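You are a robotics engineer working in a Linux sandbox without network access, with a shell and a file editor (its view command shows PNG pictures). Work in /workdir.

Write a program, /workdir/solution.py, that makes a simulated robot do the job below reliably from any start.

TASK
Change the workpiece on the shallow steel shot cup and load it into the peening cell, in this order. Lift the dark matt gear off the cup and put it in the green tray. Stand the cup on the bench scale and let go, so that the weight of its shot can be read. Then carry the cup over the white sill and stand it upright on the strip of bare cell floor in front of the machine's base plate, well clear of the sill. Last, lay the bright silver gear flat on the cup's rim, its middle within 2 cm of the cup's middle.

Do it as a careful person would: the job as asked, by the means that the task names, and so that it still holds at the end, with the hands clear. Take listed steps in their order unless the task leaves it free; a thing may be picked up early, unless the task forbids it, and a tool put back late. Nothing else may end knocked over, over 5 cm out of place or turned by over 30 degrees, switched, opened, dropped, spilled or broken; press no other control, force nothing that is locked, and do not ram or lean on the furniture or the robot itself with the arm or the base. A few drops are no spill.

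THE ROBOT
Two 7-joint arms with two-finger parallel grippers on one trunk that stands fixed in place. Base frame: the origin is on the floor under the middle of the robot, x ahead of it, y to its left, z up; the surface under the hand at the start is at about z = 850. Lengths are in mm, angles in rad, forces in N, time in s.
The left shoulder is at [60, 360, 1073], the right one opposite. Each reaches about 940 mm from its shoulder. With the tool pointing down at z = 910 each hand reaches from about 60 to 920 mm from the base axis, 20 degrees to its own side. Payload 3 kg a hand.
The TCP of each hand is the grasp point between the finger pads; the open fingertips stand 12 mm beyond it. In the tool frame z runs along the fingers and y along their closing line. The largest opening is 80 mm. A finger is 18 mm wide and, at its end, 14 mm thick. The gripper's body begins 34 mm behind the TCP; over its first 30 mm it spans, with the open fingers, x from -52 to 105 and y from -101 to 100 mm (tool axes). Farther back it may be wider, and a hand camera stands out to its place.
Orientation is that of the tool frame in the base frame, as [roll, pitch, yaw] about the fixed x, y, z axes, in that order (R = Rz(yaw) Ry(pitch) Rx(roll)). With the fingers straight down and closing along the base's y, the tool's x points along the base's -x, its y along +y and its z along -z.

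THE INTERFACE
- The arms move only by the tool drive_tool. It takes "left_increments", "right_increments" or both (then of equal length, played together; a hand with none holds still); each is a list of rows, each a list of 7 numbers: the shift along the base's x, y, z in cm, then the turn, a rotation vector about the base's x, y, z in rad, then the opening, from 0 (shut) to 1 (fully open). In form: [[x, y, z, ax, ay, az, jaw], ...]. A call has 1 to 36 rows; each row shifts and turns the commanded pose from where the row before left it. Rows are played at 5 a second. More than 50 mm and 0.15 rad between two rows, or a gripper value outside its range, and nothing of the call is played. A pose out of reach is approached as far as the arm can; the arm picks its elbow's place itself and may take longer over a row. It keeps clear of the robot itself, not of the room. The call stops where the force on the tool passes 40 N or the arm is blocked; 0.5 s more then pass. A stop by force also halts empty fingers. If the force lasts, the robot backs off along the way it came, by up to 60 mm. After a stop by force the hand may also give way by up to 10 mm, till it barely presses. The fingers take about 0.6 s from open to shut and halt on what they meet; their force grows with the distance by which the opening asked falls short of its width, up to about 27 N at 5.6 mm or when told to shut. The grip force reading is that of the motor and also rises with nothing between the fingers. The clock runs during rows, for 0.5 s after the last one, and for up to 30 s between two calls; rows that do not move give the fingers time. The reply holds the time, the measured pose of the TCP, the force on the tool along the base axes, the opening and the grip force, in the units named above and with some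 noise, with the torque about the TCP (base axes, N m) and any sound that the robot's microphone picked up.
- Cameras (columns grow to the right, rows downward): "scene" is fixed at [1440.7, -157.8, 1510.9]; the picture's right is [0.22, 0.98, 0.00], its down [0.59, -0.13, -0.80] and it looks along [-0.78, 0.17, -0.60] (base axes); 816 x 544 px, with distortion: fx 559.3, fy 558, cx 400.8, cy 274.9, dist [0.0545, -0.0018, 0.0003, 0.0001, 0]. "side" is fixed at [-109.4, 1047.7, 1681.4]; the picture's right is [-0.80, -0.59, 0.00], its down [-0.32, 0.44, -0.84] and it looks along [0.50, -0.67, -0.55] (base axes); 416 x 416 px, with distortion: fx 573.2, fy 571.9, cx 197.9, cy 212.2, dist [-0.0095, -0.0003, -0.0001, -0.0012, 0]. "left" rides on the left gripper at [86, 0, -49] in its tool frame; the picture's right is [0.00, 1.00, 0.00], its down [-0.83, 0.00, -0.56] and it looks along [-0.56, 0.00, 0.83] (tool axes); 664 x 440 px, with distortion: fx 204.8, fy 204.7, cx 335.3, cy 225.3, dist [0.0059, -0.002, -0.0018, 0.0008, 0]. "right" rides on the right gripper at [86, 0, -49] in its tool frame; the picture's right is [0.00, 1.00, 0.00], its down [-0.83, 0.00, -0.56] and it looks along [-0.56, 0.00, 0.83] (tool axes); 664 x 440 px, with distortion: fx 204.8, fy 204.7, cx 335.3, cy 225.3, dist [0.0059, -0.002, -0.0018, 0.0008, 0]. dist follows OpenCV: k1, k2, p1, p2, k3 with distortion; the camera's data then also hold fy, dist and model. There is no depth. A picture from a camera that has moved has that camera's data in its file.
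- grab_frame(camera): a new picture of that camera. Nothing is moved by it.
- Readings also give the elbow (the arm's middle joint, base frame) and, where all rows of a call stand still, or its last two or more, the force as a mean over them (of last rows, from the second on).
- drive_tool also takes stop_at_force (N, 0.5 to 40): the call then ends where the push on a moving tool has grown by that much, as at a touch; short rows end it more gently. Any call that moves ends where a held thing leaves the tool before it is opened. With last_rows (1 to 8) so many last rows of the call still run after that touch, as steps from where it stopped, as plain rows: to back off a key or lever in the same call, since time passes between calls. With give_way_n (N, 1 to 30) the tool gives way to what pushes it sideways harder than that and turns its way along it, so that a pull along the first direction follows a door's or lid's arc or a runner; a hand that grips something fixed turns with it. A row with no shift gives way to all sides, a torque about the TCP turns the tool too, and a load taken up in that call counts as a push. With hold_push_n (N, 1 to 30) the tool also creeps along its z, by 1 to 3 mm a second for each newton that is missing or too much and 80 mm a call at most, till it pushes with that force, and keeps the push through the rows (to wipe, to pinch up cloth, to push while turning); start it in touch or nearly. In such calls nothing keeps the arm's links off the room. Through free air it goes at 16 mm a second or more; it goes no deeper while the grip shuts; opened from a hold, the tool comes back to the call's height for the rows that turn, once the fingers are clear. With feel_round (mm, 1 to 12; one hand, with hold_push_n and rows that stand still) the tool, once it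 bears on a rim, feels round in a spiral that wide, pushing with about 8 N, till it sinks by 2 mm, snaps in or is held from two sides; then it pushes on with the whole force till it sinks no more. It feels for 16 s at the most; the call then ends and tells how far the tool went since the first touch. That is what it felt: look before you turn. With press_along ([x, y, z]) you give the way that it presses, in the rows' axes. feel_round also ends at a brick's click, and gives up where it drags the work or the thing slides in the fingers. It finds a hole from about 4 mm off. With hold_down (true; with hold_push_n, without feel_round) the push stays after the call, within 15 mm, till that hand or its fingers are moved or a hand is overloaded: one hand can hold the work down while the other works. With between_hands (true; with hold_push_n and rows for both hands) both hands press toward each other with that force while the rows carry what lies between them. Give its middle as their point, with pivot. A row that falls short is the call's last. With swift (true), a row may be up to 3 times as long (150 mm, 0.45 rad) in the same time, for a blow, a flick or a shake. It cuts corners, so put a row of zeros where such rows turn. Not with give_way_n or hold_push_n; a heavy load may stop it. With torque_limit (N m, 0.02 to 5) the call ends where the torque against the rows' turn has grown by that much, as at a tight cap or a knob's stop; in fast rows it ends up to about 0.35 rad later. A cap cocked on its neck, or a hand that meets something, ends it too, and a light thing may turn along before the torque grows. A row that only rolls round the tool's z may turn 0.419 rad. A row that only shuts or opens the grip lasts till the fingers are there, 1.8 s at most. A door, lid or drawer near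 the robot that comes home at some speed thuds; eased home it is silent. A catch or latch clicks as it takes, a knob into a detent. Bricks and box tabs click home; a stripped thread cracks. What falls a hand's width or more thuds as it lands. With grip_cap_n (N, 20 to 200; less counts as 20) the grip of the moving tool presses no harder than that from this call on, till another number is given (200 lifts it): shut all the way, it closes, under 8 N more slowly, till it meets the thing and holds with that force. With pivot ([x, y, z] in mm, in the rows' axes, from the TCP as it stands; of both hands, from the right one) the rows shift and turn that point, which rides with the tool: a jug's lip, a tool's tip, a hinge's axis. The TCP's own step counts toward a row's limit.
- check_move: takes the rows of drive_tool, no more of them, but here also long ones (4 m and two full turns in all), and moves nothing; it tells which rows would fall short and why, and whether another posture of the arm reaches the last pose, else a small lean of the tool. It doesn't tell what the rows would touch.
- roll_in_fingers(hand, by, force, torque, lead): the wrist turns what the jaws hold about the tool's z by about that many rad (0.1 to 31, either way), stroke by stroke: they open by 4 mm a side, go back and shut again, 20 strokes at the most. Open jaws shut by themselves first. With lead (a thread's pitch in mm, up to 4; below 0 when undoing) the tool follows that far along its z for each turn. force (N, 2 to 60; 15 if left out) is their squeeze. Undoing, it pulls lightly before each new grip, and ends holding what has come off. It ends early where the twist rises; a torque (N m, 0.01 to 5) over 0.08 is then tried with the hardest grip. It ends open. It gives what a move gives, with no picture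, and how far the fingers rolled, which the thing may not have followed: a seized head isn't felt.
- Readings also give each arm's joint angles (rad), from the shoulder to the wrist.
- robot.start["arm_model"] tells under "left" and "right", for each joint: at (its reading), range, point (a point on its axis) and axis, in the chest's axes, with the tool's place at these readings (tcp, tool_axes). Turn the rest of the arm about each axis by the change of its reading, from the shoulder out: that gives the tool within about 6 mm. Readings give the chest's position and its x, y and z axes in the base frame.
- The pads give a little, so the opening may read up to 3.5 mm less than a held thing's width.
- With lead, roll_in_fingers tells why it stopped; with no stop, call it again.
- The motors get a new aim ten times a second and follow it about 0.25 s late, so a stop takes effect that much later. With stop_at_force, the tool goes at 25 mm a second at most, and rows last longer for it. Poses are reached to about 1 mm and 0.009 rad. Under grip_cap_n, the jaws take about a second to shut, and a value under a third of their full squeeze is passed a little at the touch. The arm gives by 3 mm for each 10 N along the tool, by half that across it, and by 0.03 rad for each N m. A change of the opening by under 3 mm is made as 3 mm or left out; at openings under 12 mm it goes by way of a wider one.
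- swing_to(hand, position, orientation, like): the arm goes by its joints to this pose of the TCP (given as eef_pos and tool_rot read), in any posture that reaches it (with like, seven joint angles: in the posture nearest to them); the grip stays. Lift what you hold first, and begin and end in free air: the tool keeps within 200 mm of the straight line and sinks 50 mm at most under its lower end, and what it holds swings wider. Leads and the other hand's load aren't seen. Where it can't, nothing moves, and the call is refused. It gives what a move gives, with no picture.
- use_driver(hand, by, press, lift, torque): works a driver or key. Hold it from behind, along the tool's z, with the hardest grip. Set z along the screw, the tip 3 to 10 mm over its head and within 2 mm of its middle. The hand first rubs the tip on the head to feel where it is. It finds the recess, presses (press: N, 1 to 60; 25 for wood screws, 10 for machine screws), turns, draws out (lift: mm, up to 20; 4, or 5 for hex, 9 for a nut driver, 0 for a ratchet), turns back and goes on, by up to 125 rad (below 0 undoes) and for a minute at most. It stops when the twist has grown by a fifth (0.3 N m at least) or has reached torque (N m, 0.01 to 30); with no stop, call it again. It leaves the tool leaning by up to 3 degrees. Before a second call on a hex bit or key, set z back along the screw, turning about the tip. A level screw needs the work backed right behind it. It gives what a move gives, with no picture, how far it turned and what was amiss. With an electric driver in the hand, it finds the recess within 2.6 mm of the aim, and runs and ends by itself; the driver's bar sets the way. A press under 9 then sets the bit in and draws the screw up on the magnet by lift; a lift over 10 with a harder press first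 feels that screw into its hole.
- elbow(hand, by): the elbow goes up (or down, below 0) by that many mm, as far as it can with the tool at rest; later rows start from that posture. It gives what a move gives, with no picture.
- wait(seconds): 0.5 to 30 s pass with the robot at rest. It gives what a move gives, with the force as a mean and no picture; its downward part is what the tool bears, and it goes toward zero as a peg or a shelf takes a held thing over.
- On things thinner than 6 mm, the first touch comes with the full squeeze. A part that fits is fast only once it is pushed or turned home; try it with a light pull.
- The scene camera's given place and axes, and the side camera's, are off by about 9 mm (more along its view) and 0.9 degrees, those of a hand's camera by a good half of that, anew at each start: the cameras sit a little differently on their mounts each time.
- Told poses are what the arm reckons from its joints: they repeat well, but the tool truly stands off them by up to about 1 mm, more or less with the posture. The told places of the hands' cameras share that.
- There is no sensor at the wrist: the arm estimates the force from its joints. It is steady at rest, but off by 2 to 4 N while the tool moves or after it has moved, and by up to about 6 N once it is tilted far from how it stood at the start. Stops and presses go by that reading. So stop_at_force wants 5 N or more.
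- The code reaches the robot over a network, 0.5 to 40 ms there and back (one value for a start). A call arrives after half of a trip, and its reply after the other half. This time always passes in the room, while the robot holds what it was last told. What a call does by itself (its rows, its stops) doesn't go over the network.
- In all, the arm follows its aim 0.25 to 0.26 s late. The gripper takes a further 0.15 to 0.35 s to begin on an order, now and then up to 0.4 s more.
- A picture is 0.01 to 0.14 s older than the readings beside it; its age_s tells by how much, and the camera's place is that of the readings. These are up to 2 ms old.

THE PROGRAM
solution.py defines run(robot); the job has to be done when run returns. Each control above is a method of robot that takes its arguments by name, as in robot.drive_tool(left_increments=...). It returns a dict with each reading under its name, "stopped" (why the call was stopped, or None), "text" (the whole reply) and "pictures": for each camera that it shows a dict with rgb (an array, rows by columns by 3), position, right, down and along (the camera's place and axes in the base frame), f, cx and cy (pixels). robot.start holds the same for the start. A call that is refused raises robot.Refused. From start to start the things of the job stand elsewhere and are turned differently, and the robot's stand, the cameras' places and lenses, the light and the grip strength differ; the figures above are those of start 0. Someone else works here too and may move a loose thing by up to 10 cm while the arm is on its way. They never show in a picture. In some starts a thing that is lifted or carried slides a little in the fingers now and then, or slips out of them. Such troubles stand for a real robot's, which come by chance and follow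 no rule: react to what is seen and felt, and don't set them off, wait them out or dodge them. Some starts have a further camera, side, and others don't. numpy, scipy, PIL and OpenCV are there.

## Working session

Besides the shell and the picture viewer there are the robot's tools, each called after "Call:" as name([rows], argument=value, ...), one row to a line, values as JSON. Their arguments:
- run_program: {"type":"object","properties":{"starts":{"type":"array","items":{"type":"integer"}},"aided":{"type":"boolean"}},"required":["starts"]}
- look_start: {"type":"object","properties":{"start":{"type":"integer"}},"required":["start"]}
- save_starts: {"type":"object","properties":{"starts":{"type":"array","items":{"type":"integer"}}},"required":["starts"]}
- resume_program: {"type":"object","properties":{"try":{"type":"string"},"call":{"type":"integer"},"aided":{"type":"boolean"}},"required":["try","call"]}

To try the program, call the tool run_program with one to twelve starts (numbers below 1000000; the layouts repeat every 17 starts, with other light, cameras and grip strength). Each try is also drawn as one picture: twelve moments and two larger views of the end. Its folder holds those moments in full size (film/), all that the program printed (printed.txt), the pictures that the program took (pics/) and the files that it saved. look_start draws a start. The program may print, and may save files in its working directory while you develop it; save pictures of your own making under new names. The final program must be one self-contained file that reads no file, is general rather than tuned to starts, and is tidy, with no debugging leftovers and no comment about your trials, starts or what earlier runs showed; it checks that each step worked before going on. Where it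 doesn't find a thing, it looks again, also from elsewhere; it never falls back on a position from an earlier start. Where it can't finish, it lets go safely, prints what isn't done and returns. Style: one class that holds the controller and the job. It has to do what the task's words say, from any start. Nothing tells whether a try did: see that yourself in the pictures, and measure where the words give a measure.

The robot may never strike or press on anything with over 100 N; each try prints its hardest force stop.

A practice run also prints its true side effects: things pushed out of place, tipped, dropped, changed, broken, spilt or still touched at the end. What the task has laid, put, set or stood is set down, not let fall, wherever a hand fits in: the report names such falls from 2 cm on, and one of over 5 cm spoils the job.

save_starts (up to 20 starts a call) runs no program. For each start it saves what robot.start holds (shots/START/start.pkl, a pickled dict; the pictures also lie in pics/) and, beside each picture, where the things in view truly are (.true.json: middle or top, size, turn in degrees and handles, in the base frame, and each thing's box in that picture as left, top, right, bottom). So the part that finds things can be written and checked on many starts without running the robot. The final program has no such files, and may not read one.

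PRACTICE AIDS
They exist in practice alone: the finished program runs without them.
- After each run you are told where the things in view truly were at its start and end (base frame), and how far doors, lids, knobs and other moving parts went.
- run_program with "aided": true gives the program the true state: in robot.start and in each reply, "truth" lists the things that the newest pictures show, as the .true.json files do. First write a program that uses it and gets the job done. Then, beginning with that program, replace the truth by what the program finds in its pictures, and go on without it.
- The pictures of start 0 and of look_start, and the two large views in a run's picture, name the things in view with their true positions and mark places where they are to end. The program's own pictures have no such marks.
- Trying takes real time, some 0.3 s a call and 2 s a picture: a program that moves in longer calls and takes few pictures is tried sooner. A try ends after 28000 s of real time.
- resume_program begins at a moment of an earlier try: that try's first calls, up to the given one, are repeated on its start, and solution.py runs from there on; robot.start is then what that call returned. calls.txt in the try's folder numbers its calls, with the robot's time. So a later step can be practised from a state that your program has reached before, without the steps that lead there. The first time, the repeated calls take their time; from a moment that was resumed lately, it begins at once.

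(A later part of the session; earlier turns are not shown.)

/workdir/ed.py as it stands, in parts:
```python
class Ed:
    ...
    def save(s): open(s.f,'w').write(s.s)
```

View /workdir/v/weighing_019.png

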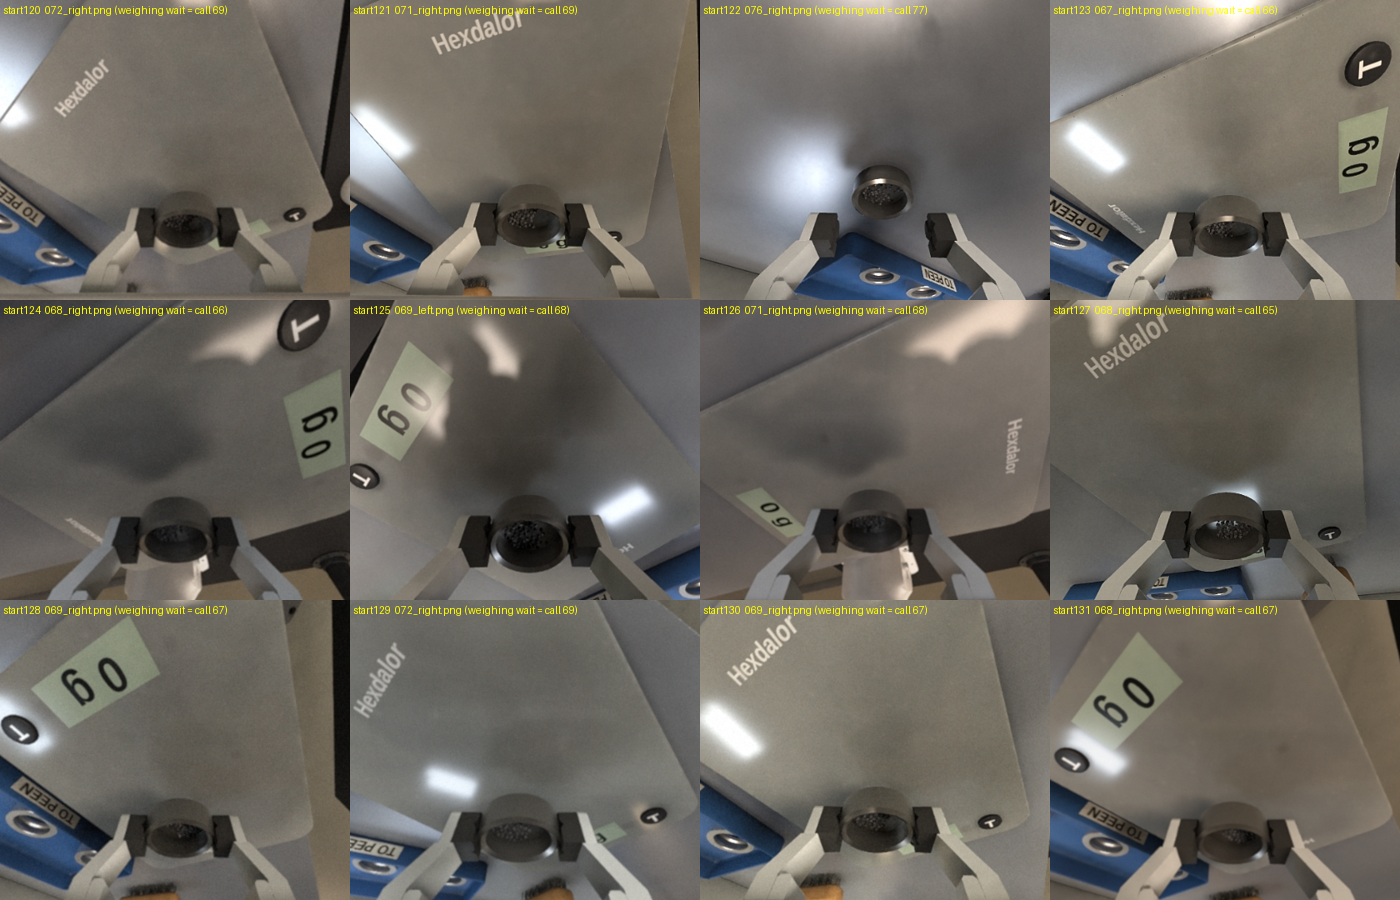

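```bash
cd /workdir && python3 - <<'E'
import glob, os
from PIL import Image, ImageDraw
tiles = []
for d in sorted(glob.glob('/workdir/runs/019_start*')):
    calls = [l.split() for l in open(d + '/calls.txt') if l.strip()]
    k = next(i for i in range(1, len(calls)) if calls[i][3] == 'wait' and calls[i - 1][3] == 'grab_frame')
    grabs = [i for i, c in enumerate(calls) if c[3] == 'grab_frame']
    pics = [p for p in sorted(glob.glob(d + '/pics/*.png')) if not os.path.basename(p).startswith('000')]
    assert len(pics) == len(grabs), (d, len(pics), len(grabs))
    f = pics[grabs.index(k - 1)]
    im = Image.open(f).convert('RGB').crop((92, 20, 572, 431)).resize((350, 300))
    ImageDraw.Draw(im).text((4, 4), '%s  t=%s s' % (d[-8:], calls[k - 1][1]), fill=(255, 255, 0))
    tiles.append(im)
out = Image.new('RGB', (1400, 900))
for i, t in enumerate(tiles):
    out.paste(t, (350 * (i % 4), 300 * (i // 4)))
out.save('/workdir/v/weighing_019.png')
E
cmp solution.py runs/019_start120/solution.py && echo unchanged
```

```text
unchanged
```

View /workdir/v/weighing_019.png

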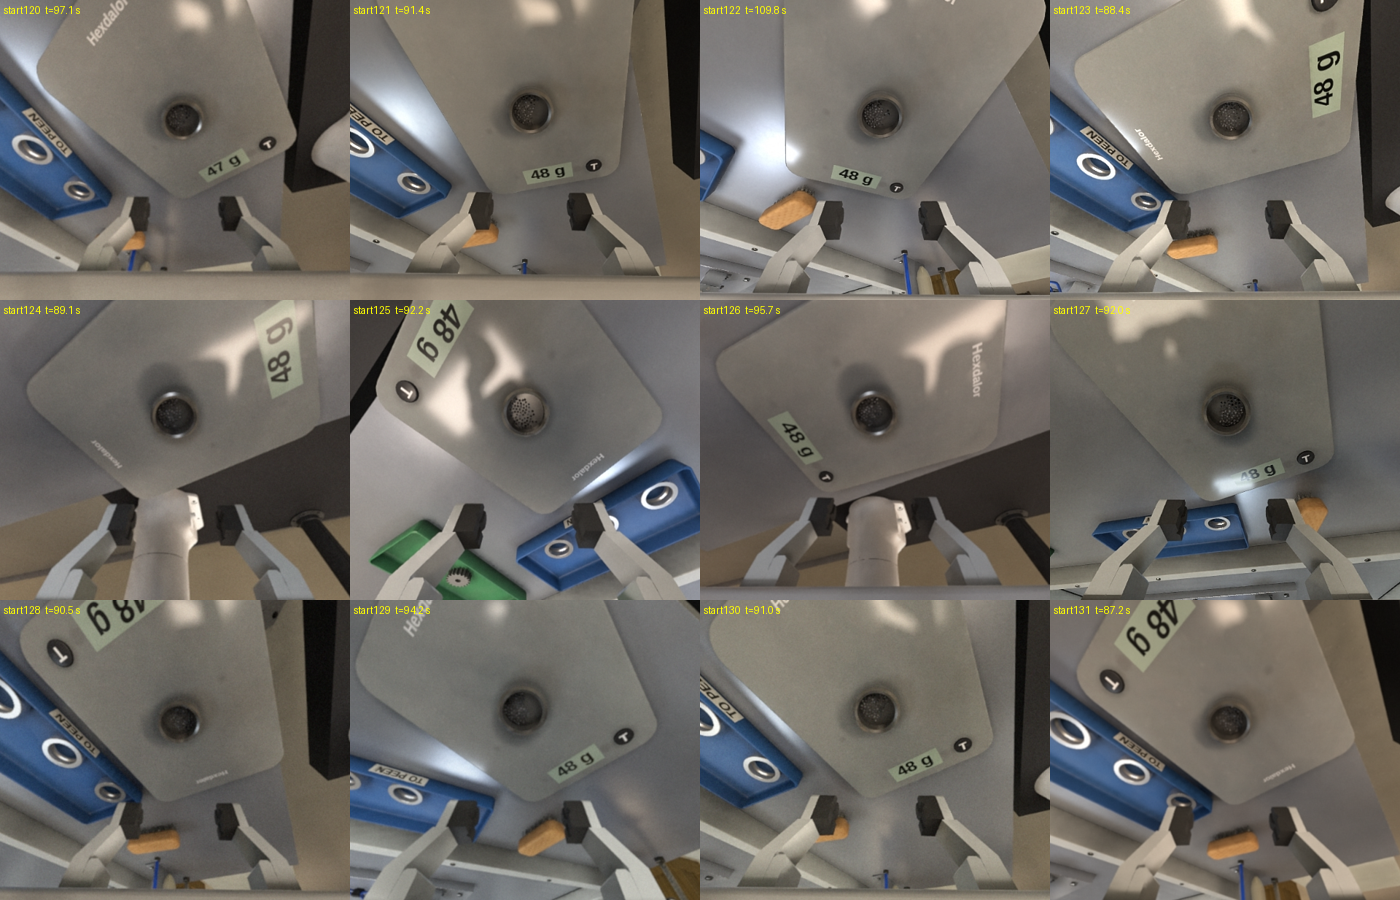

